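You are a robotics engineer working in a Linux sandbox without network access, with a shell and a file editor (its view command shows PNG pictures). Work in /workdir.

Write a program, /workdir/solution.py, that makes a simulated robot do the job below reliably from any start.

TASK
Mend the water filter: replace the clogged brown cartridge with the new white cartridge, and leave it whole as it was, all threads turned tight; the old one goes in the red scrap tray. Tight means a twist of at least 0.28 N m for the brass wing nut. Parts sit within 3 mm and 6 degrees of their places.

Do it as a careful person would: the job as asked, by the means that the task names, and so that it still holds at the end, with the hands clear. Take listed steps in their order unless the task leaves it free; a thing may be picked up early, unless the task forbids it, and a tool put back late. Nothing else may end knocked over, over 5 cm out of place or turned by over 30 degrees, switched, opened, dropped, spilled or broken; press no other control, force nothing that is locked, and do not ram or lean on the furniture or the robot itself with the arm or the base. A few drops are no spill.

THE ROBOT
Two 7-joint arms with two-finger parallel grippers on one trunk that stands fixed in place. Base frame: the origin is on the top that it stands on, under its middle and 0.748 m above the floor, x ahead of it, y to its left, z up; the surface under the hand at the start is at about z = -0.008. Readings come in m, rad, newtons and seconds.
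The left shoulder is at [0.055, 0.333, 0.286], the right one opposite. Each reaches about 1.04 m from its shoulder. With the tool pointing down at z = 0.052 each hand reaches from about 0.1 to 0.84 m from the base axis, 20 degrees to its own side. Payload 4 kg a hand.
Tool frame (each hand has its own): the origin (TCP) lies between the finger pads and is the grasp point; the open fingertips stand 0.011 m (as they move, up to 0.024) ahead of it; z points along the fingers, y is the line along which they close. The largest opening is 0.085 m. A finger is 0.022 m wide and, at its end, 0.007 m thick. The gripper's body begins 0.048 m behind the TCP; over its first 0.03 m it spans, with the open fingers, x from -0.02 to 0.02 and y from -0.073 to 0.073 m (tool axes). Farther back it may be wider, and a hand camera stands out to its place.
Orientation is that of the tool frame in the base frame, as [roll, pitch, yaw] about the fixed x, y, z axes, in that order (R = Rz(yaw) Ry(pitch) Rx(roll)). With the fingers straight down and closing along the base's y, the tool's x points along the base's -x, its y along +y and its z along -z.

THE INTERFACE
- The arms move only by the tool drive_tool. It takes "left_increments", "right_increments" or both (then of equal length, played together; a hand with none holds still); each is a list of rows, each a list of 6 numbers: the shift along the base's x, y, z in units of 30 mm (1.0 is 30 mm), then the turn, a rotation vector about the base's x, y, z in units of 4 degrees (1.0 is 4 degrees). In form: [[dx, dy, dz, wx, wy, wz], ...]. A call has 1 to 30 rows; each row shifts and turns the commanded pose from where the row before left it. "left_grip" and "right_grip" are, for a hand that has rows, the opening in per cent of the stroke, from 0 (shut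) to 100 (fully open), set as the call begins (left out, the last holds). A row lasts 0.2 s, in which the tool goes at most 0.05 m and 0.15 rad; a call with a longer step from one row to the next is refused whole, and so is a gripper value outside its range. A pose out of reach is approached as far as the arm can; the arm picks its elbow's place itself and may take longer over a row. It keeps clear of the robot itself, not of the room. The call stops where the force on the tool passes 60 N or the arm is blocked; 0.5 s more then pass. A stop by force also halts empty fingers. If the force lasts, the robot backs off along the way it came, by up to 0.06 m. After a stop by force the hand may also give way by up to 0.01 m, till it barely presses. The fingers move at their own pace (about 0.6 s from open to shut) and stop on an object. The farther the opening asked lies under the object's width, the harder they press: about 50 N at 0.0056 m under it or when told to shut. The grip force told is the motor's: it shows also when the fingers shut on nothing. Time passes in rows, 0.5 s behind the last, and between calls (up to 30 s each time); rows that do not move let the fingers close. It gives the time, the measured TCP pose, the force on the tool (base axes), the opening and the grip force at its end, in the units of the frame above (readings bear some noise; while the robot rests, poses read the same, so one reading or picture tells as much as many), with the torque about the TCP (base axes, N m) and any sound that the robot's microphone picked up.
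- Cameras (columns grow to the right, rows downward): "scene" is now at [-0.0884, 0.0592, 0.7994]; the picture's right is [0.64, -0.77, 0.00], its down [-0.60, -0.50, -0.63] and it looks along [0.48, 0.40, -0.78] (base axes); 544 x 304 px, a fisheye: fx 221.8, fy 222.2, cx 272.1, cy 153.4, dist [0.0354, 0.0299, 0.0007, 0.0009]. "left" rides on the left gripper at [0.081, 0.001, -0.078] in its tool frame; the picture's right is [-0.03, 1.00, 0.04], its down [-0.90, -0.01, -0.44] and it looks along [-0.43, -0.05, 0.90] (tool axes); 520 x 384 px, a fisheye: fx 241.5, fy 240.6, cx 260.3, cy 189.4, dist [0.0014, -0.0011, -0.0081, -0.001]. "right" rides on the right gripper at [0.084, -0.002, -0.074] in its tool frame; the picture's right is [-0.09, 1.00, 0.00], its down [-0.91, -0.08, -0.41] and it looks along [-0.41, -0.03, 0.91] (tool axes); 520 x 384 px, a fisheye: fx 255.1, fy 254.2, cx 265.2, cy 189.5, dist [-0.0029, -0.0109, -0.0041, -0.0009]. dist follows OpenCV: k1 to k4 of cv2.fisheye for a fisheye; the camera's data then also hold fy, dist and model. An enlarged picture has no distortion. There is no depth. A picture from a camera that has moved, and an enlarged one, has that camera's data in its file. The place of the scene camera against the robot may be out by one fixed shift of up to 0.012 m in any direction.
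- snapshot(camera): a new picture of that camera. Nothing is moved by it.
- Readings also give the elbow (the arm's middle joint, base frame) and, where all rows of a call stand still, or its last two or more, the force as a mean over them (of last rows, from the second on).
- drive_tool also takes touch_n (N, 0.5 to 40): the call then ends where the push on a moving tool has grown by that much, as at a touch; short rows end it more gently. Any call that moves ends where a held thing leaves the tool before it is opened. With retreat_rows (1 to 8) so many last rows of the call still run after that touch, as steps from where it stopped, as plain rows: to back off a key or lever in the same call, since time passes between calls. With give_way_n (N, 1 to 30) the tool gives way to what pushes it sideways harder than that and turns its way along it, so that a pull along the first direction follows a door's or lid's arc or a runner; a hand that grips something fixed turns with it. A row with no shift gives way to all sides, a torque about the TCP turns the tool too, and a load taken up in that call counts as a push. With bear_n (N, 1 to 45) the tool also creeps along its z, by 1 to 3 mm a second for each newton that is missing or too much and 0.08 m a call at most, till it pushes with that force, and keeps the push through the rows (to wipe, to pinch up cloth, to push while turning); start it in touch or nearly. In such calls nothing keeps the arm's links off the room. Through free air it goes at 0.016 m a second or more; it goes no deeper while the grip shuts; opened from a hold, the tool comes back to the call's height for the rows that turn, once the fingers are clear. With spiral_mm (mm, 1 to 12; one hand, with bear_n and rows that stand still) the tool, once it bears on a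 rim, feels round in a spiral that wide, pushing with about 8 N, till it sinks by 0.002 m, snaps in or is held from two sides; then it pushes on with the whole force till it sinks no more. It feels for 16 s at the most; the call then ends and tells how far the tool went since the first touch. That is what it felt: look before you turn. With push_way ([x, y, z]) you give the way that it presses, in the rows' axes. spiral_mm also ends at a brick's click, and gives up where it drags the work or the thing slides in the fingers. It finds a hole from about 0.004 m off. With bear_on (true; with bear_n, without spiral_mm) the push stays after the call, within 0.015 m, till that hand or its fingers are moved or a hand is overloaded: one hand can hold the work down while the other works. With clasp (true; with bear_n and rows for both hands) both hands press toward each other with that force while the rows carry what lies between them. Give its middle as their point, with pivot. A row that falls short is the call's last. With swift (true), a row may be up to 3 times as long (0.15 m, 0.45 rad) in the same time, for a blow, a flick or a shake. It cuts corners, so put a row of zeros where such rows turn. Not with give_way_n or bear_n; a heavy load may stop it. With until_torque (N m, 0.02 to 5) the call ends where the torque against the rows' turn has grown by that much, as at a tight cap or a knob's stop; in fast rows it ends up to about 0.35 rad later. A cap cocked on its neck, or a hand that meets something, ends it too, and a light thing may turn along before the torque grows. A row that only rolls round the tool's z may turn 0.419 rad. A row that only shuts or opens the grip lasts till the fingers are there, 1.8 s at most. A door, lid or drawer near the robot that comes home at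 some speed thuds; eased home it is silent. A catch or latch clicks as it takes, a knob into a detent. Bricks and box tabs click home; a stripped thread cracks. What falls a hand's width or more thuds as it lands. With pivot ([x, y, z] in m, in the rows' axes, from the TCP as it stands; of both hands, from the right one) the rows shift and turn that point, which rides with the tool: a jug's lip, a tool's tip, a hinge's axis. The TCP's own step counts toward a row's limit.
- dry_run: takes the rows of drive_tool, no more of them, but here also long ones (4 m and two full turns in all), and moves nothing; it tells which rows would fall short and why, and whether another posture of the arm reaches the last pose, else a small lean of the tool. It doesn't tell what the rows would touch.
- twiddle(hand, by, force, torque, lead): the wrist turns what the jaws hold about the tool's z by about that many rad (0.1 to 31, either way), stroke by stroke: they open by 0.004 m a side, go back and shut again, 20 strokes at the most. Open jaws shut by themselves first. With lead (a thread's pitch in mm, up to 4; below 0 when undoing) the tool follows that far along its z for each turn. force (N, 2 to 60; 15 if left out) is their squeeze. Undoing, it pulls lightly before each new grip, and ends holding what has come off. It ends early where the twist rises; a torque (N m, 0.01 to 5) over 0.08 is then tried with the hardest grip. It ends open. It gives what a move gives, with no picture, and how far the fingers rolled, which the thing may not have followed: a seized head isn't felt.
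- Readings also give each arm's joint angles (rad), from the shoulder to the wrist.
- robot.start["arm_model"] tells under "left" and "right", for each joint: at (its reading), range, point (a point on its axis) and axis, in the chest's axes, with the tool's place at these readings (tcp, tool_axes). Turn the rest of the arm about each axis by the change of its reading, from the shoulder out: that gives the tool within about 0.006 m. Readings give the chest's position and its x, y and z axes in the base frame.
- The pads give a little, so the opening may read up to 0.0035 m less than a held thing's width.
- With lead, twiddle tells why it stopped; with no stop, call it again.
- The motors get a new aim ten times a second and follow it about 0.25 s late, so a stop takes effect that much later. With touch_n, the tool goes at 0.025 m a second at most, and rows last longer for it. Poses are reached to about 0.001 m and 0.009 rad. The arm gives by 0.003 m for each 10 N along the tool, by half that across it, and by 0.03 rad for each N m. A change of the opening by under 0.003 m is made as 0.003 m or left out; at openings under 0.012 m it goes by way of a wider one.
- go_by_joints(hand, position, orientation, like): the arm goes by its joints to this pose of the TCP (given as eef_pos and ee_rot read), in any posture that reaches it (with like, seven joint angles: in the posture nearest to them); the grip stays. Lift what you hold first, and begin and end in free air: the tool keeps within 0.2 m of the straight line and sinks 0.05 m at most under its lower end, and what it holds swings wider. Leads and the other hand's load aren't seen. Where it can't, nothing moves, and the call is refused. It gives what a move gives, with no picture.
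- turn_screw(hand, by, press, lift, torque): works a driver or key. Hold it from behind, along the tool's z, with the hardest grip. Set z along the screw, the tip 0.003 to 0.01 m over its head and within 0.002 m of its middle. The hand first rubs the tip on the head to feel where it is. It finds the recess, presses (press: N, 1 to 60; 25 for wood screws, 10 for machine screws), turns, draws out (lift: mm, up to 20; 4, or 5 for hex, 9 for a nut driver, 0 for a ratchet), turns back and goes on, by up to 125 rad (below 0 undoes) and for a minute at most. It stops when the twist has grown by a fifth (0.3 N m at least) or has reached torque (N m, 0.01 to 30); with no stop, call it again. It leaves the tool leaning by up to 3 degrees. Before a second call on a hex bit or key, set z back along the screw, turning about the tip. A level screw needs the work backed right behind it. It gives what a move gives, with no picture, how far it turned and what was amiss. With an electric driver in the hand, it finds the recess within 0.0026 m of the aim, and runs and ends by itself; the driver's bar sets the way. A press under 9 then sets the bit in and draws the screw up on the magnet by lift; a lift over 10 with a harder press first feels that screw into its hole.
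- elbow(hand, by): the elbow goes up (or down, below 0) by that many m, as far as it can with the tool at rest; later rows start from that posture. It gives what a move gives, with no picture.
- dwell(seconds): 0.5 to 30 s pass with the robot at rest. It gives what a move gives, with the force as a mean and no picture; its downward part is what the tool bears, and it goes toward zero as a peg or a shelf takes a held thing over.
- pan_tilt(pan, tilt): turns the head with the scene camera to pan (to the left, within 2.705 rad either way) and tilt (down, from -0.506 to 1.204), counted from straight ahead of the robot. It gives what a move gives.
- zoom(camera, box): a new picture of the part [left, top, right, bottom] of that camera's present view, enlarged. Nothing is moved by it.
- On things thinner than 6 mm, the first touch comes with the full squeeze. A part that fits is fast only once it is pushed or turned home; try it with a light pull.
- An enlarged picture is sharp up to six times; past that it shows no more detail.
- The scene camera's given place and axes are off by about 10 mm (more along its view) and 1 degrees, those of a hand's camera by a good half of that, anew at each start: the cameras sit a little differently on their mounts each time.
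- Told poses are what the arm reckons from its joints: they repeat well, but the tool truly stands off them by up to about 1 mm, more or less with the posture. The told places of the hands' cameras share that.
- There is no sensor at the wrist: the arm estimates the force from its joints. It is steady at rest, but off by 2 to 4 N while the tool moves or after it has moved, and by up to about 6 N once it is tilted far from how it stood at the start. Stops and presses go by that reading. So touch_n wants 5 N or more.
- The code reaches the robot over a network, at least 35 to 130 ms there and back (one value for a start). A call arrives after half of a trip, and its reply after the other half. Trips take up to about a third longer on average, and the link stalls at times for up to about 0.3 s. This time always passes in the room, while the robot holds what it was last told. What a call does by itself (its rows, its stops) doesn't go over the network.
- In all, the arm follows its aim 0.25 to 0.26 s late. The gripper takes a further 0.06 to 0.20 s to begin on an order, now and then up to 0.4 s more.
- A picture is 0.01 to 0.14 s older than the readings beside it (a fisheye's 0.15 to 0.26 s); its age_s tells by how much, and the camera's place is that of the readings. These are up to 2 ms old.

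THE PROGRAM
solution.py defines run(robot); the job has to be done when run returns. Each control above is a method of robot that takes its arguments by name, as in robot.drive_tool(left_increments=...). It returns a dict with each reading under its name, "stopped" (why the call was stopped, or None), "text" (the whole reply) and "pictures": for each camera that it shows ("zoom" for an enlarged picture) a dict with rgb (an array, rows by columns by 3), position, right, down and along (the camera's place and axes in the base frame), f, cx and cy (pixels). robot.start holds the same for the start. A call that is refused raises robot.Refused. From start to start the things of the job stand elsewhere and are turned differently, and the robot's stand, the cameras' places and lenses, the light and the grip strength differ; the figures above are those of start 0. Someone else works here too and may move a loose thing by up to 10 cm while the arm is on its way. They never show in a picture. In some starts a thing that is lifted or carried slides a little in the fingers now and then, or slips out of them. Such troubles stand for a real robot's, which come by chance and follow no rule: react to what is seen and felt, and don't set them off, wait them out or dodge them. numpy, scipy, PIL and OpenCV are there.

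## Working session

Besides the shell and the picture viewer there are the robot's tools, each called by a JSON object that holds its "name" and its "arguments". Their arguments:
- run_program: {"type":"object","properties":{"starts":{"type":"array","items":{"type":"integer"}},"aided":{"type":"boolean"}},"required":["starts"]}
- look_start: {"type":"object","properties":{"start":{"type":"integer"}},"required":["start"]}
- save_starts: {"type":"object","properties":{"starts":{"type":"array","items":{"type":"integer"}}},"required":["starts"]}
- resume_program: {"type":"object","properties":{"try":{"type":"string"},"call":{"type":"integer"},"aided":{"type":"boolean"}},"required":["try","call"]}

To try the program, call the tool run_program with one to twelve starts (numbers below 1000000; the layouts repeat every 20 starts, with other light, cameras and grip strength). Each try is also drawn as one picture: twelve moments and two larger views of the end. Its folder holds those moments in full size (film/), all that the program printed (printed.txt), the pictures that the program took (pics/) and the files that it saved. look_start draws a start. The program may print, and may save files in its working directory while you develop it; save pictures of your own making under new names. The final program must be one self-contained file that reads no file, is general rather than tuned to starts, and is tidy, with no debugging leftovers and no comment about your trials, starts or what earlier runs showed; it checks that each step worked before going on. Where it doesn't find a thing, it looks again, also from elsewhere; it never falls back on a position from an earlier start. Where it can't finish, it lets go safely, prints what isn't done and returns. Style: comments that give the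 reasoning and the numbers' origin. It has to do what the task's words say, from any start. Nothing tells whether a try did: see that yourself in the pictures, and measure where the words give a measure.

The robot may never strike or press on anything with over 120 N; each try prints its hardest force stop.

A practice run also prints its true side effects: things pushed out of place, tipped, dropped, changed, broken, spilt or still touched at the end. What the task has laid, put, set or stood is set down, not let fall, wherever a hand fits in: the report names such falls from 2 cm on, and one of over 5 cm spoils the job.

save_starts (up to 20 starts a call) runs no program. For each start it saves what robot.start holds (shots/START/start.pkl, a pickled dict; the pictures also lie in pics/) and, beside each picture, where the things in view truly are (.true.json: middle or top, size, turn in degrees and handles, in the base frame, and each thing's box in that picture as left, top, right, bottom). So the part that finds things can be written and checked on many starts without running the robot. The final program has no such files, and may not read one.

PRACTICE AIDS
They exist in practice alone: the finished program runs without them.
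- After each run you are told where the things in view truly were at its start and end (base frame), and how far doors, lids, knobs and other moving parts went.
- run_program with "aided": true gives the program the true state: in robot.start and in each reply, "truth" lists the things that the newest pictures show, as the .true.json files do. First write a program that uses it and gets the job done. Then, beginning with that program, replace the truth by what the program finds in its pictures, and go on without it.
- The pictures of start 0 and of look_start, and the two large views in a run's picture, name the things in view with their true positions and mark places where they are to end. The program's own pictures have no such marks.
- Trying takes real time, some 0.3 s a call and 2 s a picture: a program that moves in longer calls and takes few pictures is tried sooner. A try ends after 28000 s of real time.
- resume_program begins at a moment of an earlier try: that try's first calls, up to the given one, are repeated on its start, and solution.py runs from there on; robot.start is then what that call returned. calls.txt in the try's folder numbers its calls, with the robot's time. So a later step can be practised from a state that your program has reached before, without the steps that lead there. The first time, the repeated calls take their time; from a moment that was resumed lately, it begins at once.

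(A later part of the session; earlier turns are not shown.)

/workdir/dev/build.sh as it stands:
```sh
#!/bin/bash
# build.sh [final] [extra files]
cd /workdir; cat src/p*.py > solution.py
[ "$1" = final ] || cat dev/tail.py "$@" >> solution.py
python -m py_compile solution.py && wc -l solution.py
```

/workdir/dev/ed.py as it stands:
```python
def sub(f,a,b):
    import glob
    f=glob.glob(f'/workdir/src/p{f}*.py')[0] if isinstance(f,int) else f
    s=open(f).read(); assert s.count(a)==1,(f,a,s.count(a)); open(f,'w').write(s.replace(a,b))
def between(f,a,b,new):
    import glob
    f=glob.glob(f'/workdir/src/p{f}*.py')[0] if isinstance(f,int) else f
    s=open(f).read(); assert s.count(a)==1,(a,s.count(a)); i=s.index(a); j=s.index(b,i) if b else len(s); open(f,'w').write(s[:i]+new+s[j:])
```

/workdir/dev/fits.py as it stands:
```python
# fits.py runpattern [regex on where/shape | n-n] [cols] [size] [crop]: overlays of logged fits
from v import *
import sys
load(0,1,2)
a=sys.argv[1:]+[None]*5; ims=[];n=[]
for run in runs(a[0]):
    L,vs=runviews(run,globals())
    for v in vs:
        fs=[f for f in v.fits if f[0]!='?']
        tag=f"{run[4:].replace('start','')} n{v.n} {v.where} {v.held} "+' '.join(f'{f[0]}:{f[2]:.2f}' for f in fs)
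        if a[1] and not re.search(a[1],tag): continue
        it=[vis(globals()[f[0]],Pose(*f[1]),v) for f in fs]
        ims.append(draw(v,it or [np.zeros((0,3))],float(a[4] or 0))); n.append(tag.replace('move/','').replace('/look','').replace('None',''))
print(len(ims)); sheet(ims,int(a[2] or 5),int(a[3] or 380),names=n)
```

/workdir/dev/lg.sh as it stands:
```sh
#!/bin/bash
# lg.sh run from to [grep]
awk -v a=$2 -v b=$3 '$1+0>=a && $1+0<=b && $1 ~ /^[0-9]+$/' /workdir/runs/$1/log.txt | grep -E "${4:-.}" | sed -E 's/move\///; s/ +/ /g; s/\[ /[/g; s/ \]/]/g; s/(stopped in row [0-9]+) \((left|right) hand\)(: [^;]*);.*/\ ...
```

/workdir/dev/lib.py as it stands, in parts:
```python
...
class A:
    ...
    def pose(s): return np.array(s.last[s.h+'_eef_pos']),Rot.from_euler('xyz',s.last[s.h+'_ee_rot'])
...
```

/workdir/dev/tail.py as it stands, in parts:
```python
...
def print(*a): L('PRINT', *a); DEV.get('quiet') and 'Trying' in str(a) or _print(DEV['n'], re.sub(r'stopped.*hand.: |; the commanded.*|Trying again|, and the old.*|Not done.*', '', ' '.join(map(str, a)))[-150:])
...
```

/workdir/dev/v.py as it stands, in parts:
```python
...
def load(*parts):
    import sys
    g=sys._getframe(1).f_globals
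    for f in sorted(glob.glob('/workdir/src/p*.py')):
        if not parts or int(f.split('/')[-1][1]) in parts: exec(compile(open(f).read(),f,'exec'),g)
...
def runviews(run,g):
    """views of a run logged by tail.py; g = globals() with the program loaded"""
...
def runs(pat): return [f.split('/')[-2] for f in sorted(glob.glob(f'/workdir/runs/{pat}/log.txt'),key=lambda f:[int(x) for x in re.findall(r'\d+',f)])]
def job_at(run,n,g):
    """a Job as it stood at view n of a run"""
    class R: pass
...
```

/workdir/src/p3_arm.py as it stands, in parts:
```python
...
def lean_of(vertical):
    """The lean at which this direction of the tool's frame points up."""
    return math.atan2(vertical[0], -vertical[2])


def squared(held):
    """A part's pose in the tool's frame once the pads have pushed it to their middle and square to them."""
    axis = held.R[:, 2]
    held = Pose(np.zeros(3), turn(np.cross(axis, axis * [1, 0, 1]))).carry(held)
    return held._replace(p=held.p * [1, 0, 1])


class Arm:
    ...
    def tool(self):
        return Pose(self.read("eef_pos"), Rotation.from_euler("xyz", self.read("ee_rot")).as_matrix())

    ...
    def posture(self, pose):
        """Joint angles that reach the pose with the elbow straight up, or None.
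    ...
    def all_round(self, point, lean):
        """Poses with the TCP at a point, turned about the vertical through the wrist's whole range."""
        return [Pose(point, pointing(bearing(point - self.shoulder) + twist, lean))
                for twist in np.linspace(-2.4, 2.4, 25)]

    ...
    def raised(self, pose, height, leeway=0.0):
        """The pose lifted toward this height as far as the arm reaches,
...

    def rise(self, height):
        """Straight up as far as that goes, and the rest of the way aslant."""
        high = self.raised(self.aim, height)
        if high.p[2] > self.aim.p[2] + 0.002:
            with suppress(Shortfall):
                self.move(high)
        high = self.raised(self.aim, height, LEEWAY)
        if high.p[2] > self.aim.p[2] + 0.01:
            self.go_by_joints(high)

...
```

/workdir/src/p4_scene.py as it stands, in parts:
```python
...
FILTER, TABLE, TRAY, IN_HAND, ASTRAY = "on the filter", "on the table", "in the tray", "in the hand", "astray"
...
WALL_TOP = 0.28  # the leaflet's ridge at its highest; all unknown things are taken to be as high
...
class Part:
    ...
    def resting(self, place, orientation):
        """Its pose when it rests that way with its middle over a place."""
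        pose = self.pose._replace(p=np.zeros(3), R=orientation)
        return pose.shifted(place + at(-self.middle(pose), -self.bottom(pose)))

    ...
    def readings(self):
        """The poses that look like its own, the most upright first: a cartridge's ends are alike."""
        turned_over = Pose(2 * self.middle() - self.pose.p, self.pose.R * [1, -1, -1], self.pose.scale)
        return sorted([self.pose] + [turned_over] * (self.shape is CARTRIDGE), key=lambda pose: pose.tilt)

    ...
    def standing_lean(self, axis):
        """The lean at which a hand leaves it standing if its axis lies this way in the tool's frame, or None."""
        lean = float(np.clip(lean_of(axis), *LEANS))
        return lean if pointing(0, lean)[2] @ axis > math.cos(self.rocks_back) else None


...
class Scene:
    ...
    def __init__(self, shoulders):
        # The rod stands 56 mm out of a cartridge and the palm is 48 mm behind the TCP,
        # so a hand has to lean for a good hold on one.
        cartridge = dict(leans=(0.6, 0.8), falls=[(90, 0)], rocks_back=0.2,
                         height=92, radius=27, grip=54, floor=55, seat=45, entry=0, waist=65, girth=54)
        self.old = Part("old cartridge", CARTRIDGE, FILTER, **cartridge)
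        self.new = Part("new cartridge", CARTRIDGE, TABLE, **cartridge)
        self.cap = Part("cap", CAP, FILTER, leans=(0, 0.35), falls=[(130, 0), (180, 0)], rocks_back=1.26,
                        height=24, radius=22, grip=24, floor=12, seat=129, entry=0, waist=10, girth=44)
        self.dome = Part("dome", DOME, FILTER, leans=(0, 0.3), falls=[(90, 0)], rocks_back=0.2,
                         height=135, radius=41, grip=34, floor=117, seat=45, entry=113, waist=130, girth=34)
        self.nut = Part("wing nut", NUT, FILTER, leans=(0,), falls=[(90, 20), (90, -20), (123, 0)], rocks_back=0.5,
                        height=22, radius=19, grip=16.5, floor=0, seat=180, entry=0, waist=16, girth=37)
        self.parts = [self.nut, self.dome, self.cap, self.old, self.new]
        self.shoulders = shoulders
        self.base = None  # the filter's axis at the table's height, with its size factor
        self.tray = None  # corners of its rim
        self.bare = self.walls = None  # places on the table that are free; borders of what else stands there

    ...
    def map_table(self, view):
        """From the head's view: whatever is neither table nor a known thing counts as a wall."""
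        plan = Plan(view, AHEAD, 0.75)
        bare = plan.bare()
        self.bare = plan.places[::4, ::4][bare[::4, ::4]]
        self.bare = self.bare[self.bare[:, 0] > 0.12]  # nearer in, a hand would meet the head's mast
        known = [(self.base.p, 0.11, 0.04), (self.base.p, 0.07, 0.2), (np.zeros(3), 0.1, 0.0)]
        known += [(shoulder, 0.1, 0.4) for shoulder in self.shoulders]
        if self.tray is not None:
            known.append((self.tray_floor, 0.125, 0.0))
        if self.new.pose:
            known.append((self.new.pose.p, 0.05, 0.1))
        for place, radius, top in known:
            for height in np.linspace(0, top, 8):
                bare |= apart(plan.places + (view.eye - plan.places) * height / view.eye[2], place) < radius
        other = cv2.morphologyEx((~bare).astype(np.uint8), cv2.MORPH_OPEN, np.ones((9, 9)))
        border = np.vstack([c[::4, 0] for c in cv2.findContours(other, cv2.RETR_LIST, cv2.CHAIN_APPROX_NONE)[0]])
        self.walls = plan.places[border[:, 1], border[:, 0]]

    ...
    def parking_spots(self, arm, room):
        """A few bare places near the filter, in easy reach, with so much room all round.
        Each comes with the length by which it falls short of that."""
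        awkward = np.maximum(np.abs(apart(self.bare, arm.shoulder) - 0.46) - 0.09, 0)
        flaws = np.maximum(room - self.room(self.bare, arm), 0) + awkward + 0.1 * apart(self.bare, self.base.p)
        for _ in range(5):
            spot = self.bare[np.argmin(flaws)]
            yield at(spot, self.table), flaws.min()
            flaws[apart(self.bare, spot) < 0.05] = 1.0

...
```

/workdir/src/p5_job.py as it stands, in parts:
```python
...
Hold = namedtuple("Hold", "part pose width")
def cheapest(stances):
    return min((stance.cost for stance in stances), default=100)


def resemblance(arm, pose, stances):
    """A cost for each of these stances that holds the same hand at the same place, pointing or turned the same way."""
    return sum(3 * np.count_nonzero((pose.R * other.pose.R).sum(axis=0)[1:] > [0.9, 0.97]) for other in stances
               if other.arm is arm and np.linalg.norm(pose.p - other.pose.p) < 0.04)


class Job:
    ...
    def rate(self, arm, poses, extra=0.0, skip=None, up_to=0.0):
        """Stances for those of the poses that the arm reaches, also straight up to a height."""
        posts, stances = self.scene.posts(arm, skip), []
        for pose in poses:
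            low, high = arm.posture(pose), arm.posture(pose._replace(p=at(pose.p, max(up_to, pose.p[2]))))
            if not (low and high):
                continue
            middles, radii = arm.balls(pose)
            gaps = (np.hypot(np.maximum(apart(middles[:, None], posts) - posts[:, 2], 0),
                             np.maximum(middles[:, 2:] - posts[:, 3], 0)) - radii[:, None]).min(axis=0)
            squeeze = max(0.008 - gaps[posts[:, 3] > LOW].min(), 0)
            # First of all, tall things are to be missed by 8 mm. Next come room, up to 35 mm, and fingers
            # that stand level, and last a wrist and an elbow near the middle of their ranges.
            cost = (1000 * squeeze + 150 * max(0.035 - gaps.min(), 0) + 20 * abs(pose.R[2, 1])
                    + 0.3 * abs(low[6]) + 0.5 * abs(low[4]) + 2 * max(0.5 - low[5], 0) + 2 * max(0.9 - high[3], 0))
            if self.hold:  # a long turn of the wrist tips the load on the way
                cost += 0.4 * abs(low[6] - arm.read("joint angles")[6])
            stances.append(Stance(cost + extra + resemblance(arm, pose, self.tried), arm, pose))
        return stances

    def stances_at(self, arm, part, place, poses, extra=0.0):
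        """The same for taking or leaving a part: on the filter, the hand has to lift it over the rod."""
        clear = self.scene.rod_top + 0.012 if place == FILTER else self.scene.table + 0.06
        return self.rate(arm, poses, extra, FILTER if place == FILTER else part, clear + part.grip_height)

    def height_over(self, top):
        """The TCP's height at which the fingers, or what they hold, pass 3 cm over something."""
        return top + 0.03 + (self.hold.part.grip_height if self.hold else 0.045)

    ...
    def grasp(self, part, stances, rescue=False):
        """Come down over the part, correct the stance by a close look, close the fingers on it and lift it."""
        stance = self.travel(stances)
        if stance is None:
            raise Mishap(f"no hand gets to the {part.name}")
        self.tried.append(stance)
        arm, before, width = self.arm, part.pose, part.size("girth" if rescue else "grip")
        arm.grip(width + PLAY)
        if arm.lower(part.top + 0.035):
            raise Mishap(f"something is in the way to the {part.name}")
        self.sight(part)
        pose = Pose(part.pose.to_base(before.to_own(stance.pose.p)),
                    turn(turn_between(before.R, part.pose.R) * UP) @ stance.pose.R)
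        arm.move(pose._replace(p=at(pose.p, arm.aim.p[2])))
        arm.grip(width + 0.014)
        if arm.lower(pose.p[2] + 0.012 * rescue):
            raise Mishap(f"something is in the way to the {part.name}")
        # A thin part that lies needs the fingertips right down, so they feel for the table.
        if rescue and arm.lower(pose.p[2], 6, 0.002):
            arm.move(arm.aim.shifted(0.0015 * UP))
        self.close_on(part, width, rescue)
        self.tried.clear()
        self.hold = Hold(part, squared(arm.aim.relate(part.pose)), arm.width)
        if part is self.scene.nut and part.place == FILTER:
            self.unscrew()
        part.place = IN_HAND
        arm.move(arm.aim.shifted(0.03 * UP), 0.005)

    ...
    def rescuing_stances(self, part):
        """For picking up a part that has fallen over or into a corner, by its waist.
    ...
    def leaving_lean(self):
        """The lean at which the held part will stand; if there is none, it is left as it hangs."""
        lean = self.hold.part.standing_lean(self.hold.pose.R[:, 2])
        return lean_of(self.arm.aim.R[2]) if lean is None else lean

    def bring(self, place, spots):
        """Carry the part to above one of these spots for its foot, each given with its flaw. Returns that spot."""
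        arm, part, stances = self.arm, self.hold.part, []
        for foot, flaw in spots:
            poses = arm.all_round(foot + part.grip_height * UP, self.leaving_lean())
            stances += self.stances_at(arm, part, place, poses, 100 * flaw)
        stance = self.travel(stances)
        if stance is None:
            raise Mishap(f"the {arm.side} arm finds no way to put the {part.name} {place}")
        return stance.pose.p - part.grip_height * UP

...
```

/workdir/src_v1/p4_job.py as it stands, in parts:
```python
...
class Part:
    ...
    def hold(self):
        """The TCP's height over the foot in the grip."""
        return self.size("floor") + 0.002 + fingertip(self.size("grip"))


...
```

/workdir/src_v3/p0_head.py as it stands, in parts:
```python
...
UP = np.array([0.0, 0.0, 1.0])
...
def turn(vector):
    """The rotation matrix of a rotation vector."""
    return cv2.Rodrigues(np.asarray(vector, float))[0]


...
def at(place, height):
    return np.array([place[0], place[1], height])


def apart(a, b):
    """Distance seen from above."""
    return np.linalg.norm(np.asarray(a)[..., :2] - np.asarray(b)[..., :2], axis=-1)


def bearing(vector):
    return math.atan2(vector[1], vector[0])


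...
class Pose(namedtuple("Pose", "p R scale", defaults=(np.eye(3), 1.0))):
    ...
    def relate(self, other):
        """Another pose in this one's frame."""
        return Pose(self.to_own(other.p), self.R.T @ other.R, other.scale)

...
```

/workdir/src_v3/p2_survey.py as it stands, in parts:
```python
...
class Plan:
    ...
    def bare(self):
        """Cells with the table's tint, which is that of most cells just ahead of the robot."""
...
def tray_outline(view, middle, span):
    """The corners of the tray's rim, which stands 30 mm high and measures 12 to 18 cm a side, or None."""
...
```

View /workdir/pics/m.png

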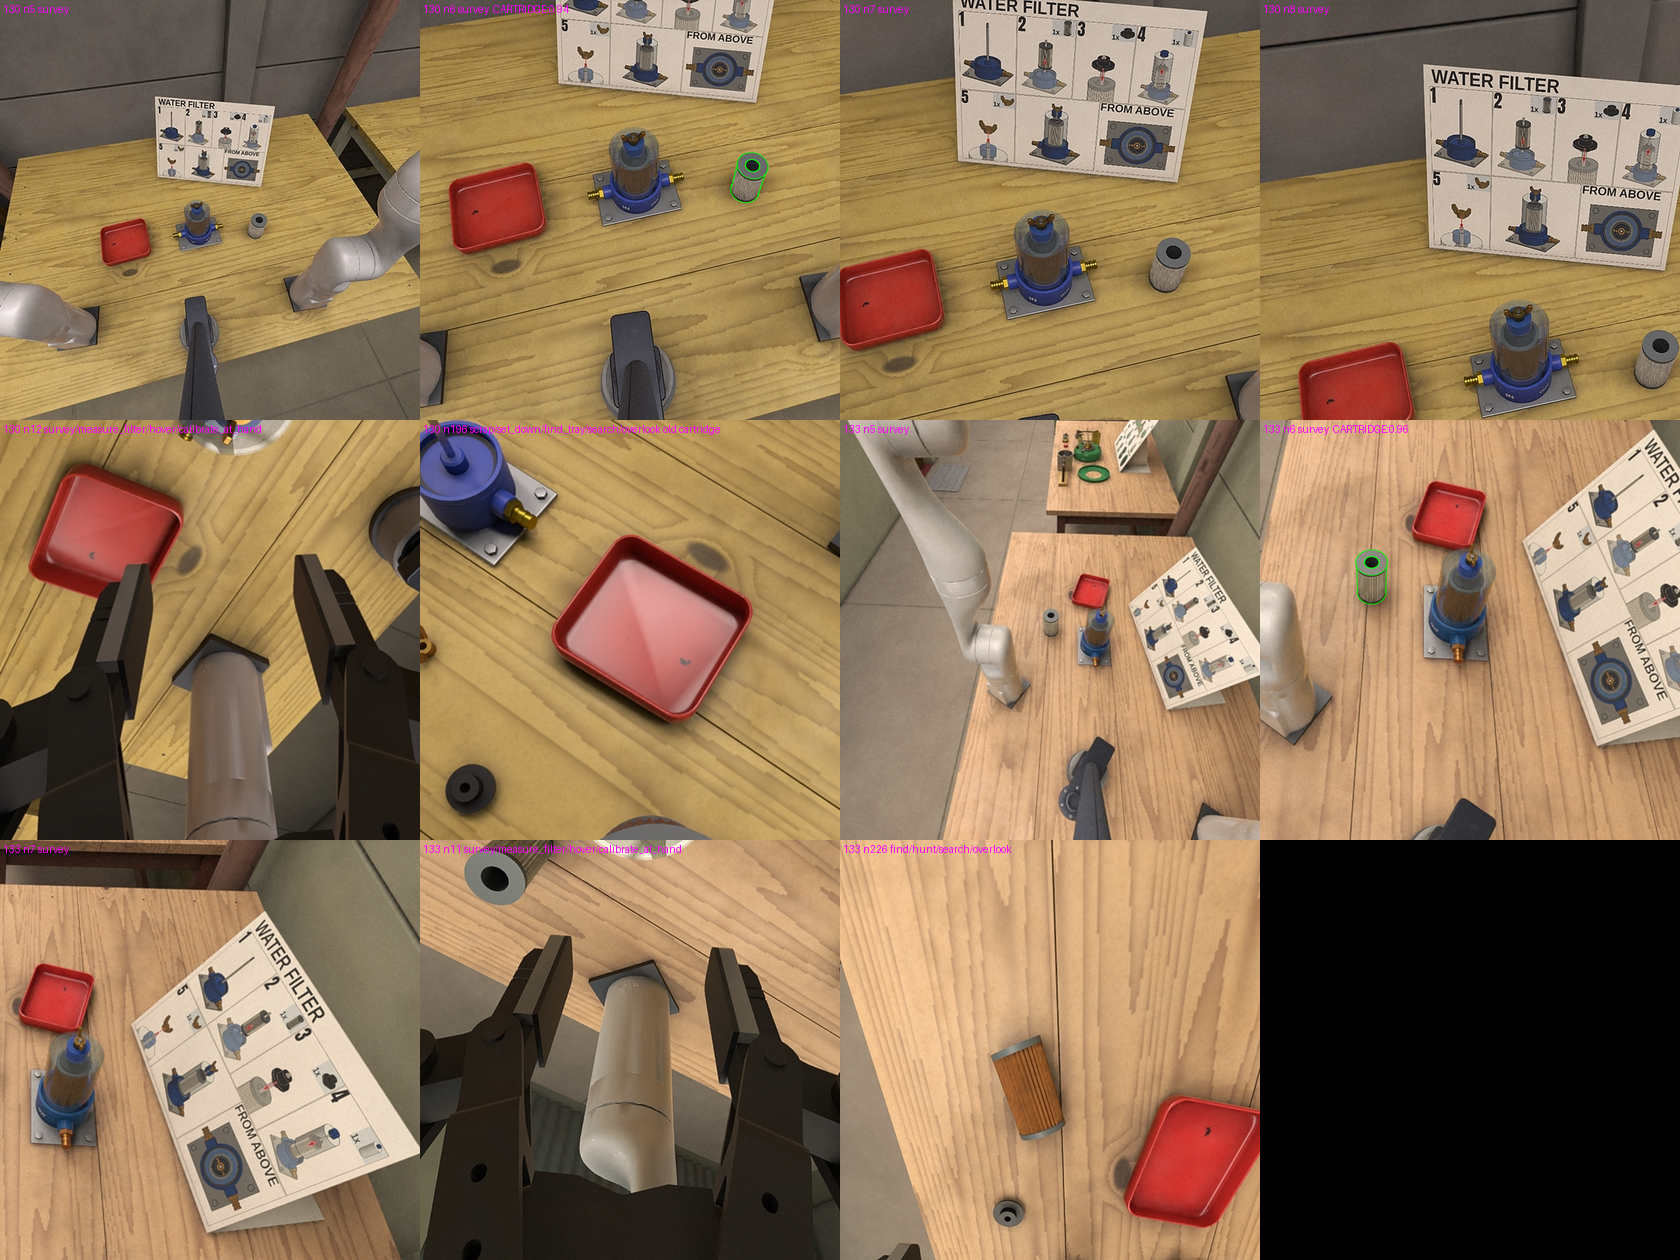

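```bash
cd /workdir/dev; export OMP_NUM_THREADS=1 OPENBLAS_NUM_THREADS=1; cat > t.py <<'E'
from v import *
load()
j,s,v,vs=job_at('024_start130',196,globals())
t=tray_outline(v,at(s.tray_floor,s.table),.25); print(t, s.tray, v.tool.p, lean_of(v.tool.R[2]))
s.tray=t; arm=j.arms[0]; part=s.old
for lean in (.55,.6,.65):
    P=arm.all_round(s.tray_floor+part.grip_height*UP,lean); print([np.round(arm.posture(p),1) for p in P if arm.posture(p)][:2], len(j.stances_at(arm,part,TRAY,P)))
E
python t.py; Q=1 ../dev/lg.sh 024_start130 196 245 'STANCE|check_hold' | cut -c1-150
```

```text
[[0.2276 0.268  0.0142]
 [0.2485 0.1212 0.0142]
 [0.3908 0.1416 0.0142]
 [0.3698 0.2883 0.0142]] [[0.2286 0.271  0.0142]
 [0.25   0.1209 0.0142]
 [0.3895 0.1408 0.0142]
 [0.368  0.2909 0.0142]] [0.4606 0.3261 0.2787] 0.6018130674388775
[array([ 0.1,  0.6,  0. ,  2.1, -0.5,  0.9,  2.8]), array([ 0. ,  0.6,  0. ,  2.2, -0.6,  0.8,  2.8])] 6
[] 0
[] 0
196 STANCE 0 None
198 STANCE 115 (4.5, 'left', 'lean', 0.6, 'twist', -2.2)
201 FIT set_down/check_hold CARTRIDGE [-42.3 0.1 62.4] tilt 145.8 s 0.955 share 0.91
223 STANCE 62 (4.5, 'right', 'lean', 0.6, 'twist', 0.0)
238 STANCE 23 (3.6, 'right', 'lean', 0.6, 'twist', 0.0)
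239 scrap/set_down/check_hold/look_at_hand/look r [309.3 206.7 278.9] F [0 0 -2] T -0.08 w 50.7 q [1.1 0.3 -0. 1.7 0. 0.5 -0.] held[-15 0 23] tilt0 ya
240 FIT set_down/check_hold CARTRIDGE [-41.2 0. 60.5] tilt 145.6 s 0.955 share 0.92
```

```bash
cd /workdir/dev && cat > e.py <<'E'
from ed import *
sub(5,'''        self.hold = Hold(part, squared(arm.aim.relate(part.pose)), arm.width)
''','''        held = max((arm.aim.relate(reading) for reading in part.readings()), key=lambda pose: pose.tilt)
        self.hold = Hold(part, squared(held), arm.width)
''')
between(5,'''            cost = (1000 * squeeze''','''            if self.hold:  # a long''','''            cost = 1000 * squeeze + 150 * max(0.035 - gaps.min(), 0) + 20 * abs(pose.R[2, 1]) + strain(low, high)
''')
sub(5,'''def resemblance(''','''def strain(low, high):
    """A cost for the postures at the foot and the top of a lift, which grows toward the ends of the joints' ranges."""
    *_, elbow, roll, bend, spin = low
    return (2 * max(0.9 - high[3], 0) + 10 * max(elbow - 2.3, 0) + 0.5 * abs(roll) + 2 * max(0.5 - bend, 0)
            + 0.3 * abs(spin) + 10 * max(abs(spin) - 2.5, 0))


def resemblance(''')
E
python e.py; cd ..; dev/build.sh dev/drop.py
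```

```text
1709 solution.py
```

{"name": "run_program", "arguments": {"starts": [44,45,50,55,59], "aided": true}}

```text
start 44: the program ran to its end; ended at 1257 s after 659 calls; force stops 0; side effects: none; picture: runs/025_start44/film.png
truly, at the start (base frame, m): white cartridge middle [0.171, 0.064, 0.035], turned 52.0 degrees; black sealing cap middle [0.336, 0.176, 0.123], turned -138.0 degrees; clear filter dome middle [0.336, 0.176, 0.096], turned -138.0 degrees; brass wing nut middle [0.336, 0.176, 0.169], turned -138.0 degrees; clogged brown cartridge middle [0.336, 0.176, 0.077], turned -138.0 degrees; bore scrap top [0.521, 0.346, -0.003], turned -120.0 degrees; leaflet middle [0.594, -0.025, 0.131], turned -126.0 degrees
truly, at the end (base frame, m): white cartridge middle [0.169, 0.066, 0.035], turned 49.0 degrees; black sealing cap middle [0.362, 0.563, 0.007], turned 113.0 degrees; clear filter dome middle [0.274, -0.101, 0.055], turned 13.0 degrees; brass wing nut middle [0.331, 0.002, 0.003], turned -62.0 degrees; clogged brown cartridge middle [0.336, 0.176, 0.077], turned -138.0 degrees; bore scrap top [0.521, 0.346, -0.003], turned -120.0 degrees
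657 Giving up: the cap could not be put on the table
657 
end 659 1256.5

start 45: the program ran to its end; ended at 1625 s after 806 calls; force stops 0; side effects: bore clogged was dropped, not set down; bore dome was dropped, not set down; picture: runs/025_start45/film.png
truly, at the start (base frame, m): white cartridge middle [0.184, -0.228, 0.039], turned -156.0 degrees; black sealing cap middle [0.259, -0.026, 0.133], turned -101.0 degrees; clear filter dome middle [0.259, -0.026, 0.105], turned -101.0 degrees; brass wing nut middle [0.259, -0.026, 0.182], turned -101.0 degrees; clogged brown cartridge middle [0.259, -0.026, 0.084], turned -101.0 degrees; bore scrap top [0.327, 0.232, -0.002], turned -84.0 degrees; leaflet middle [0.564, -0.125, 0.125], turned -92.0 degrees; red scrap tray middle [0.327, 0.232, 0.009], turned -84.0 degrees
truly, at the end (base frame, m): white cartridge middle [0.259, -0.025, 0.084], turned 31.0 degrees; black sealing cap middle [0.259, -0.026, 0.133], turned -170.0 degrees; clear filter dome middle [0.259, -0.026, 0.105], turned 80.0 degrees; brass wing nut middle [0.259, -0.026, 0.182], turned 44.0 degrees; clogged brown cartridge middle [0.328, 0.231, 0.043], turned -29.0 degrees; bore scrap top [0.327, 0.232, -0.002], turned -84.0 degrees
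804 The filter is mended
end 806 1625.0

start 50: the program ran to its end; ended at 1309 s after 650 calls; force stops 0; side effects: none; picture: runs/025_start50/film.png
truly, at the start (base frame, m): white cartridge middle [0.287, -0.232, 0.034], turned 127.0 degrees; black sealing cap middle [0.31, -0.037, 0.125], turned -85.0 degrees; clear filter dome middle [0.31, -0.037, 0.098], turned -85.0 degrees; brass wing nut middle [0.31, -0.037, 0.172], turned -85.0 degrees; clogged brown cartridge middle [0.31, -0.037, 0.077], turned -85.0 degrees; bore scrap top [0.308, 0.206, -0.006], turned -82.0 degrees; leaflet middle [0.616, -0.13, 0.119], turned -105.0 degrees; red scrap tray middle [0.308, 0.206, 0.006], turned -82.0 degrees
truly, at the end (base frame, m): white cartridge middle [0.287, -0.232, 0.034], turned 127.0 degrees; black sealing cap middle [0.055, -0.038, 0.002], turned -125.0 degrees; clear filter dome middle [0.444, 0.066, 0.055], turned -2.0 degrees; brass wing nut middle [0.176, 0.067, 0.001], turned -82.0 degrees; clogged brown cartridge middle [0.31, -0.037, 0.077], turned -85.0 degrees; bore scrap top [0.308, 0.206, -0.006], turned -82.0 degrees
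649 Giving up: the cap is nowhere to be seen
649 
end 650 1309.2

start 55: the program ran to its end; ended at 3306 s after 1380 calls; force stops 0; side effects: none; picture: runs/025_start55/film.png
truly, at the start (base frame, m): white cartridge middle [0.353, -0.289, 0.048], turned -16.0 degrees; black sealing cap middle [0.289, -0.018, 0.148], turned -85.0 degrees; clear filter dome middle [0.289, -0.018, 0.118], turned -85.0 degrees; brass wing nut middle [0.289, -0.018, 0.201], turned -1.0 degrees; clogged brown cartridge middle [0.289, -0.018, 0.095], turned -85.0 degrees; bore scrap top [0.272, 0.254, 0.003], turned -89.0 degrees; leaflet middle [0.57, -0.067, 0.138], turned -88.0 degrees
truly, at the end (base frame, m): white cartridge middle [0.289, -0.017, 0.095], turned -18.0 degrees; black sealing cap middle [0.289, -0.018, 0.148], turned 41.0 degrees; clear filter dome middle [-0.033, -0.174, 0.042], turned -67.0 degrees; brass wing nut middle [0.441, -0.414, 0.011], turned 97.0 degrees; clogged brown cartridge middle [0.274, 0.253, 0.051], turned 18.0 degrees; bore scrap top [0.272, 0.254, 0.003], turned -89.0 degrees
1302 Giving up: the dome is nowhere to be seen
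1302 
end 1303 3306.4

start 59: the program ran to its end; ended at 1806 s after 913 calls; force stops 0; side effects: bore clogged was dropped, not set down; bore dome was dropped, not set down; picture: runs/025_start59/film.png
truly, at the start (base frame, m): white cartridge middle [0.436, -0.092, 0.036], turned -162.0 degrees; black sealing cap middle [0.443, 0.076, 0.126], turned -168.0 degrees; clear filter dome middle [0.443, 0.076, 0.099], turned -168.0 degrees; brass wing nut middle [0.443, 0.076, 0.174], turned -168.0 degrees; clogged brown cartridge middle [0.443, 0.076, 0.079], turned -168.0 degrees; bore scrap top [0.67, 0.141, -0.003], turned 178.0 degrees
truly, at the end (base frame, m): 
911 The filter is mended
end 913 1805.8
```

```bash
cd /workdir; dev/lg.sh 025_start44 0 9999 'DROP|STEP|PRINT|INSPECT|MOVED|STANCE|check_hold' | grep -vE 'injected|look|STANCE [0-9]{3} \([0-9.]+, .[a-z]+., .lean., 0.[05],' | sed -E 's/ guess.*err/ err/; s/on the table//' | cut -c1-110 | awk '$1>215' | head -24; for s in 45 50 55 59; do echo == $s; dev/lg.sh 025_start$s 0 9999 'DROP|STEP|PRINT' | grep -v injected | sed -E 's/ from \[[^]]*\]//; s/STEP.*calls/calls/' | cut -c1-90 | uniq -f1 | tr '\n' ';'; echo; done
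```

```text
217 INSPECT True dome  err [-2. 1. -0.] tilt 90 true [0.236, -0.136, 0.03] 90
218 STANCE 12 (9.9, 'left', 'lean', -0.18, 'twist', -1.58)
232 STANCE 44 (8.1, 'left', 'lean', 1.25, 'twist', -1.2)
235 FIT set_down/check_hold DOME [-118.4 -0.2 36.2] tilt 100.4 s 0.919 share 0.78
242 MOVED clear filter dome [0.267, -0.109, 0.059] -> [0.274, -0.101, 0.055] tilt 0
245 STEP dome  calls 77
249 STANCE 95 (0.0, 'left', 'lean', 0.0, 'twist', 0.0)
260 STANCE 25 (0.0, 'left', 'lean', -0.16, 'twist', 0.0)
264 DROP cap from [0.366 0.346 0.238] to [0.149, 0.293, 0.007] tilt 132 r 0.22
282 INSPECT True cap  err [-1. 1. 2.] tilt 130 true [0.149, 0.293, 0.007] 132
283 STANCE 111 (13.8, 'left', 'lean', -0.65, 'twist', 0.39)
296 STANCE 111 (3.9, 'left', 'lean', -0.65, 'twist', 0.0)
299 FIT set_down/check_hold CAP [1. 0.1 5.1] tilt 10.9 s 0.919 share 0.68
317 INSPECT True cap  err [-1. -0. 1.] tilt 130 true [0.363, 0.563, 0.007] 132
318 STANCE 95 (10.1, 'left', 'lean', -0.02, 'twist', 0.05)
331 STANCE 125 (4.0, 'left', 'lean', -0.02, 'twist', 0.0)
334 FIT set_down/check_hold CAP [8.9 -0. 8.] tilt 52.5 s 0.919 share 0.74
352 INSPECT True cap  err [-1. -1. 0.] tilt 130 true [0.362, 0.563, 0.007] 132
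353 STANCE 93 (10.1, 'left', 'lean', -0.02, 'twist', 0.0)
366 STANCE 125 (4.0, 'left', 'lean', -0.02, 'twist', 0.0)
369 FIT set_down/check_hold CAP [9.3 -0. 7.6] tilt 52.7 s 0.919 share 0.71
387 INSPECT True cap  err [-1. 0. 1.] tilt 130 true [0.361, 0.562, 0.007] 132
388 STANCE 94 (10.1, 'left', 'lean', -0.02, 'twist', 0.01)
401 STANCE 125 (4.0, 'left', 'lean', -0.02, 'twist', 0.0)
== 45
107 DROP wing nut to [0.055, -0.153, 0.005] tilt 0 r 0.24;119 calls 93;135 DROP dome to [0.247, -0.019, 0.132] tilt 20 r 0.013;168 calls 49;185 DROP cap to [-0.003, -0.09, 0.006] tilt 0 r 0.27;293 PRINT Trying again: the left arm fell short;335 calls 167;358 DROP old cartridge to [0.314, 0.12, 0.039] tilt 0 r 0.156;401 calls 66;423 DROP new cartridge to [0.411, -0.074, 0.021] tilt 90 r 0.16;525 calls 124;548 DROP cap to [0.413, -0.044, 0.006] tilt 0 r 0.155;583 calls 58;603 DROP dome to [0.376, -0.053, 0.034] tilt 90 r 0.12;694 calls 111;716 DROP wing nut to [0.231, -0.146, 0.005] tilt 0 r 0.124;804 calls 110;804 PRINT The filter is mended, and the old cartridge is in the tray.;
== 50
118 DROP wing nut to [0.29, -0.107, 0.001] tilt 131 r 0.072;198 PRINT Trying again: the wing nut is not where it should be;223 PRINT Trying again: stopped in row 1: the held thing left the tool;251 PRINT Trying again: stopped (left hand): the held thing left the tool; the commanded p;318 PRINT Trying again: stopped in row 6: the held thing left the tool;369 calls 343;389 DROP dome to [0.491, 0.039, 0.029] tilt 90 r 0.197;451 calls 82;470 DROP cap to [0.049, -0.035, 0.01] tilt 63 r 0.26;649 calls 198;649 PRINT Giving up: the cap is nowhere to be seen;649 PRINT Not done: cap on the table, old cartridge in the tray, new cartridge on the filt;
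== 55
104 DROP wing nut to [0.367, -0.168, 0.007] tilt 90 r 0.169;157 PRINT Trying again: stopped (left hand): the held thing left the tool; the commanded p;247 calls 222;265 DROP dome to [0.127, -0.021, 0.042] tilt 90 r 0.162;306 calls 59;325 DROP cap to [0.121, -0.313, 0.02] tilt 110 r 0.34;343 PRINT Trying again: no hand gets to the cap;375 PRINT Trying again: the left arm fell short;508 calls 202;530 DROP old cartridge to [0.354, 0.117, 0.028] tilt 90 r 0.149;564 PRINT Trying again: the right arm fell short;580 PRINT Trying again: the old cartridge found no footing;617 PRINT Trying again: the right arm fell short;655 PRINT Trying again: stopped in row 9: the held thing left the tool;736 calls 228;757 DROP new cartridge to [0.334, -0.168, 0.028] tilt 90 r 0.157;829 calls 93;851 DROP cap to [0.445, 0.224, 0.012] tilt 0 r 0.287;886 calls 57;903 PRINT Trying again: stopped in row 5: the held thing left the tool;963 PRINT Trying again: the dome is not where it should be;1302 calls 416;1302 PRINT Giving up: the dome is nowhere to be seen;1302 PRINT Not done: dome on the filter, wing nut on the filter;
== 59
112 DROP wing nut to [0.196, -0.074, 0.001] tilt 90 r 0.29;147 PRINT Trying again: stopped in row 4: the held thing left the tool;200 calls 174;220 DROP dome to [0.201, -0.194, 0.031] tilt 90 r 0.363;262 PRINT Trying again: the dome is not where it should be;276 calls 76;292 DROP cap to [0.474, 0.191, 0.004] tilt 180 r 0.119;330 calls 54;352 DROP old cartridge to [0.443, 0.075, 0.079] tilt 0 r 0.001;464 calls 134;485 DROP new cartridge to [0.436, -0.092, 0.036] tilt 0 r 0.168;519 PRINT Trying again: the left arm fell short;565 calls 101;586 DROP cap to [0.511, 0.193, 0.215] tilt 170 r 0.135;621 calls 56;641 DROP dome to [0.311, -0.067, 0.057] tilt 0 r 0.195;669 PRINT Trying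 again: the fingers did not close on the dome as they should;740 calls 119;761 DROP wing nut to [0.489, 0.281, 0.003] tilt 0 r 0.21;795 PRINT Trying again: stopped in row 6: the held thing left the tool;911 calls 171;911 PRINT The filter is mended, and the old cartridge is in the tray.;
```

```bash
cd /workdir && f() { Q=1 dev/lg.sh 025_start$1 $2 $3 "${4:-.}" | sed -E 's/ F \[[^]]*\] T \S+//' | cut -c1-150; }; w() { grep -E "^ *$2 " runs/025_start$1/log.txt | grep -o '(row.*' | head -1 | cut -c1-150; }; f 59 515 519; w 59 519; echo; f 59 653 669 'INSPECT|FIT|STANCE|close|lower'; echo; f 55 560 564; w 55 564; f 55 573 580; w 55 617; w 55 375; w 45 293
```

```text
516 FIT set_down/check_hold CARTRIDGE [-60.5 -0.1 24.1] tilt 100.3 s 0.937 share 0.82
517 set_down/lower/move l [121.8 -125.8 134.1] w 50.5 q [1.3 1.1 0.7 2.3 -1.7 1.9 3.1] held[-162 -226 -179] tilt0 yaw-34 
518 set_down/lower/move l [121.8 -126. 118.9] w 50.5 q [1.3 1.2 0.8 2.2 -1.8 2. 3.1] held[-148 -226 -184] tilt0 yaw-34 
519 set_down/line_up/move l [125.6 -122.6 110.4] w 50.5 q [1.3 1.2 0.9 2.2 -1.8 2.1 3.1] held[-138 -225 -182] tilt0 yaw-34 left hand out of reach, app
519 PRINT Trying again: the left arm fell short
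(row 2: joint 6, 7 at its end (1 is at the shoulder); short by 0.009 m and 0.0 rad) 

653 STANCE 443 (1.3, 'left', 'lean', 0.0, 'twist', -1.87)
656 STANCE 443 (1.6, 'left', 'lean', 0.0, 'twist', 1.67)
658 FIT inspect/locate DOME [281.7 -309.4 30.9] tilt 90.0 s 0.937 share 0.86
658 INSPECT True dome on the table guess [299. -249. 33.] err [-13. -181. -26.] tilt 90 true [0.311, -0.067, 0.057] 0
659 STANCE 18 (2.1, 'left', 'lean', -0.33, 'twist', 2.43)
661 grasp/lower/move l [313.7 -186.7 103.8] w 66.7 q [1. 0.7 -0. 1.6 -0.4 0.6 -2.] 
663 FIT grasp/sight DOME [280.2 -310.3 30.4] tilt 89.5 s 0.937 share 0.71
666 grasp/lower/move l [314.2 -188.3 77.6] w 45.5 q [0.9 0.7 -0.1 1.6 -0.4 0.6 -2.] stopped in row 9: TOUCH
667 grasp/lower/move l [314.6 -187.7 61.9] w 45.9 q [0.9 0.8 -0.1 1.6 -0.4 0.5 -2.] 
668 grasp/lower/move l [313.1 -187.9 46.7] w 45.5 q [0.9 0.8 -0.1 1.6 -0.4 0.5 -2.] 
669 grasp/close_on/grip l [312.9 -187.8 46.7] w 0.0 q [0.9 0.8 -0.1 1.6 -0.4 0.5 -2.] 
669 PRINT Trying again: the fingers did not close on the dome as they should

560 FIT set_down/check_hold CARTRIDGE [-66.9 -0.1 21.8] tilt 99.9 s 1.046 share 0.95
561 set_down/lower/move r [121.9 130.3 239.3] w 56.4 q [0.8 0.5 -0. 2.4 -1.8 1.2 3.] held[-21 0 15] tilt172 yaw-22 
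562 set_down/lower/move r [122.3 130. 129.4] w 56.4 q [1.4 1.1 0.8 2.4 -2. 2. 3.1] held[-21 0 15] tilt172 yaw-23 
563 set_down/line_up/move r [125.2 126.2 115.2] w 56.4 q [1.4 1.2 0.8 2.4 -2. 2. 3.1] held[-20 0 15] tilt171 yaw-22 
564 set_down/lower/move r [125.1 126.4 115.6] w 56.4 q [1.4 1.2 0.8 2.4 -2. 2. 3.1] held[-21 -1 15] tilt171 yaw-22 right hand out of reach, approached
564 PRINT Trying again: the right arm fell short
(row 1: joint 6, 7 at its end (1 is at the shoulder); short by 0.006 m and 0.0 rad) 
573 set_down/overlook/look r [537.7 -445.9 389.2] w 56.0 q [-0.9 0.3 0. 2. -1.4 1.3 2.2] held[-21 0 14] tilt172 yaw-19 
575 FIT set_down/check_hold CARTRIDGE [-67.1 -0.1 20.3] tilt 99.7 s 1.046 share 0.9
576 set_down/lower/move r [538. -446. 239.] w 56.0 q [-0.9 0.6 0. 2.2 -1.6 1.2 2.7] held[-21 -1 14] tilt172 yaw-19 
577 set_down/lower/move r [538.5 -446.2 129.5] w 56.0 q [-0.8 0.9 0.1 2.2 -1.7 1.3 3.1] held[-21 -1 14] tilt172 yaw-19 
578 set_down/line_up/move r [533.8 -448.9 114.3] w 56.0 q [-0.6 1. 0.4 2.2 -1.7 1.6 3.1] held[-21 0 14] tilt172 yaw-20 
579 set_down/lower/move r [536.5 -449.1 111.4] w 38.8 q [-0.5 1. 0.5 2.2 -1.8 1.7 3.1] held[-61 0 3] tilt171 yaw-16 stopped in row 5: TOUCH
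580 set_down/lower/move r [535.2 -447.2 115.8] w 0.0 q [-0.5 1. 0.5 2.2 -1.8 1.7 3.1] held[-66 15 -2] tilt161 yaw10 stopped in row 2: TOUCH
580 PRINT Trying again: the old cartridge found no footing
(row 4: joint 6, 7 at its end (1 is at the shoulder); short by 0.005 m and 0.0 rad) 
(row 11: the arm would meet the other arm; short by 0.005 m and 0.0 rad) 
(row 30: the arm would meet the robot's body; short by 0.003 m and 0.0 rad) 
```

```bash
cd /workdir/dev && cat > e.py <<'E'
from ed import *
sub(5,'''            if not (low and high):
                continue
''','''            if not (low and high) or arm.flips(pose, self.height_over(WALL_TOP)):
                continue
''')
sub(3,'''    def rise(self, height):''','''    def flips(self, pose, height):
        """Whether the forearm would have to roll over between a pose and that pose raised."""
        return abs(self.posture(self.raised(pose, height))[4] - self.posture(pose)[4]) > math.pi / 2

    def rise(self, height):''')
sub(5,'''        arm, part, stances = self.arm, self.hold.part, []
        for foot, flaw in spots:
            poses = arm.all_round(foot + part.grip_height * UP, self.leaving_lean())
''','''        arm, part, axis, stances = self.arm, self.hold.part, self.hold.pose.R[:, 2], []
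        for foot, flaw in spots:
            poses = arm.all_round(foot + part.grip_height * UP, self.leaving_lean())
            if part.standing_lean(axis) is None:  # it is easiest to right if it lies pointing away from the arm
                poses = [pose for pose in poses if at(foot - arm.shoulder, 0) @ pose.R @ axis > 0]
''')
sub(4,'''        self.bare = self.bare[self.bare[:, 0] > 0.12]  # nearer in, a hand would meet the head's mast
''','')
sub(4,'''        flaws = np.maximum(room - self.room''','''        awkward += self.bare[:, 0] < 0.15  # there the arm would meet the head's mast
        flaws = np.maximum(room - self.room''')
sub(4,'waist=130','waist=132')
E
python e.py; export OMP_NUM_THREADS=1 OPENBLAS_NUM_THREADS=1; cat > t.py <<'E'
from v import *
import time
load()
# for every logged layout: can each lying part be stood up at a parking spot, and righted from the spot where it's left lying?
for run in runs('023*')+runs('024*'):
    L,vs=runviews(run,globals()); n=[v.n for v in vs if 'fit_on' in v.where][0]
    j,s,v,vs=job_at(run,n,globals()); o=run[-3:]; t0=time.time()
    s.new.place=ASTRAY
    for arm in j.arms:
        j.arm=arm; o+=' |'+arm.side[0]
        for part,lean in ((s.nut,1.25),(s.dome,1.25),(s.cap,-.65)):
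            keep=part.place; part.place=IN_HAND
            o+=' %4.1f'%cheapest([x for f,fl in s.parking_spots(arm,.12) for x in j.stances_at(arm,part,TABLE,arm.all_round(f+part.grip_height*UP,lean),100*fl)])
            part.place=keep
        o+=' :'
        for part,tilt in ((s.nut,90),(s.dome,90),(s.cap,130)):
            keep=part.place,part.pose; part.place=IN_HAND
            f,_=next(s.parking_spots(arm,.2)); c=[]
            for a in (0,1.4,-1.4):
                part.pose=part.resting(f,turn((bearing(f-arm.shoulder)+a+math.pi/2)*UP)@turn([math.radians(tilt),0,0])); c.append(cheapest(j.rescuing_stances(part)))
            o+=' %d/%d/%d'%tuple(c); part.place,part.pose=keep
    print(o,'%.0fs'%(time.time()-t0))
E
python t.py
```

```text
120 |l 11.1  5.2  3.3 : 1/1/1 1/1/1 2/3/3 |r 31.9  3.7  2.1 : 1/2/1 1/40/1 3/4/3 4s
122 |l 44.2  8.0  1.9 : 1/1/1 1/10/10 2/3/3 |r 69.4  9.4  4.8 : 1/1/1 1/1/1 3/3/3 4s
126 |l 46.3  5.8  2.7 : 2/3/1 1/11/1 4/3/3 |r 10.1  7.9  2.7 : 1/1/1 1/41/1 2/4/3 5s
127 |l 10.8  5.5  5.4 : 1/2/1 1/1/5 3/3/3 |r 10.5  6.0  4.1 : 1/1/1 1/5/1 2/3/3 4s
128 |l 31.4  8.5  8.8 : 1/2/2 25/13/57 3/4/4 |r  6.9  6.7  3.4 : 1/1/1 1/3/1 2/3/3 4s
129 |l 17.2  6.2  3.5 : 1/3/3 41/1/10 2/3/3 |r 16.2 10.2  4.7 : 1/1/1 1/5/1 2/3/3 4s
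131 |l  6.1  3.5  2.4 : 1/1/1 4/1/1 2/3/3 |r  5.8  3.5  2.2 : 1/1/1 1/2/1 2/3/3 5s
132 |l  9.0  6.2  4.5 : 1/1/1 1/1/1 2/3/3 |r 56.7 11.8  4.1 : 1/1/1 1/10/2 2/3/3 5s
134 |l  7.5  3.3  3.1 : 1/1/1 1/1/10 2/3/3 |r 12.2  4.3  2.3 : 1/1/1 1/1/1 2/3/3 5s
136 |l 22.2  3.5  3.0 : 1/2/1 1/10/1 3/3/4 |r  7.7  5.1  2.0 : 1/1/1 2/12/1 3/3/3 4s
121 |l 24.3  7.0  3.9 : 1/2/1 4/5/53 3/3/3 |r  7.1  7.0  3.6 : 1/1/1 1/3/1 2/3/3 4s
123 |l 17.6  6.4  4.3 : 3/3/2 1/10/1 5/5/5 |r  7.0  6.1  3.1 : 1/1/1 1/3/1 2/3/3 4s
124 |l  5.5  9.3  3.6 : 1/1/1 1/1/1 2/3/3 |r 15.2  6.6  3.1 : 1/2/2 2/64/3 3/5/4 4s
125 |l 13.0  5.2  2.8 : 1/1/1 1/5/1 3/3/3 |r 16.3  4.0  2.9 : 1/1/1 1/3/1 2/3/3 4s
130 |l  6.8  3.3  2.9 : 1/1/1 1/1/1 2/3/3 |r 13.6  4.8  2.3 : 1/1/1 1/5/2 2/3/3 5s
133 |l 11.7  5.1  2.9 : 1/1/1 1/11/1 2/3/3 |r 23.3  7.2  3.4 : 2/2/2 1/46/3 4/5/3 4s
```

```bash
cd /workdir/dev && cat > e.py <<'E'
from ed import *
sub(4,'''        for _ in range(5):
            spot''','''        for _ in range(16):
            spot''')
sub(4,'''flaws[apart(self.bare, spot) < 0.05] = 1.0''','''flaws[apart(self.bare, spot) < 0.06] = 2.0''')
sub(4,'"""A few bare places near','"""Bare places near')
E
python e.py; export OMP_NUM_THREADS=1 OPENBLAS_NUM_THREADS=1; python t.py | sed -E 's/:[^|]*\|/|/; s/: .* ([0-9]+s)/\1/'
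```

```text
120 |l  5.0  4.5  3.3 |r 10.2  3.7  2.2 5s
122 |l  9.3  8.0  1.9 |r 10.5  8.8  4.8 5s
126 |l 10.5  4.7  2.7 |r  8.6  5.1  2.7 6s
127 |l  9.9  5.5  5.3 |r  9.5  6.0  4.1 5s
128 |l 17.8  8.5  7.5 |r  6.2  5.5  3.4 5s
129 |l 10.1  6.2  3.5 |r 10.0  9.3  4.7 5s
131 |l  6.3  3.5  2.4 |r  6.2  3.5  2.1 6s
132 |l  8.2  6.3  4.5 |r  9.3  8.9  4.1 5s
134 |l  5.9  3.3  3.1 |r  8.6  4.0  2.3 6s
136 |l 12.2  3.6  3.0 |r  6.6  4.3  2.0 6s
121 |l  9.8  7.1  4.5 |r  6.4  7.0  3.6 6s
123 |l 15.5  6.5  4.3 |r  6.4  5.5  3.1 6s
124 |l  5.5  5.4  3.6 |r 15.2  6.5  3.1 6s
125 |l  7.2  5.2  2.8 |r  6.9  4.0  2.9 6s
130 |l  5.4  3.3  2.9 |r  9.3  4.8  2.3 7s
133 |l  8.5  5.1  2.9 |r 20.2  7.2  3.4 6s
```

```bash
cd /workdir/dev; export OMP_NUM_THREADS=1 OPENBLAS_NUM_THREADS=1; python fits.py '024_start133' '^133 n(1[67][0-9]|4[89][0-9]|50[0-9]) .*(sight|check_hold)' 4 330
```

```text
5
```

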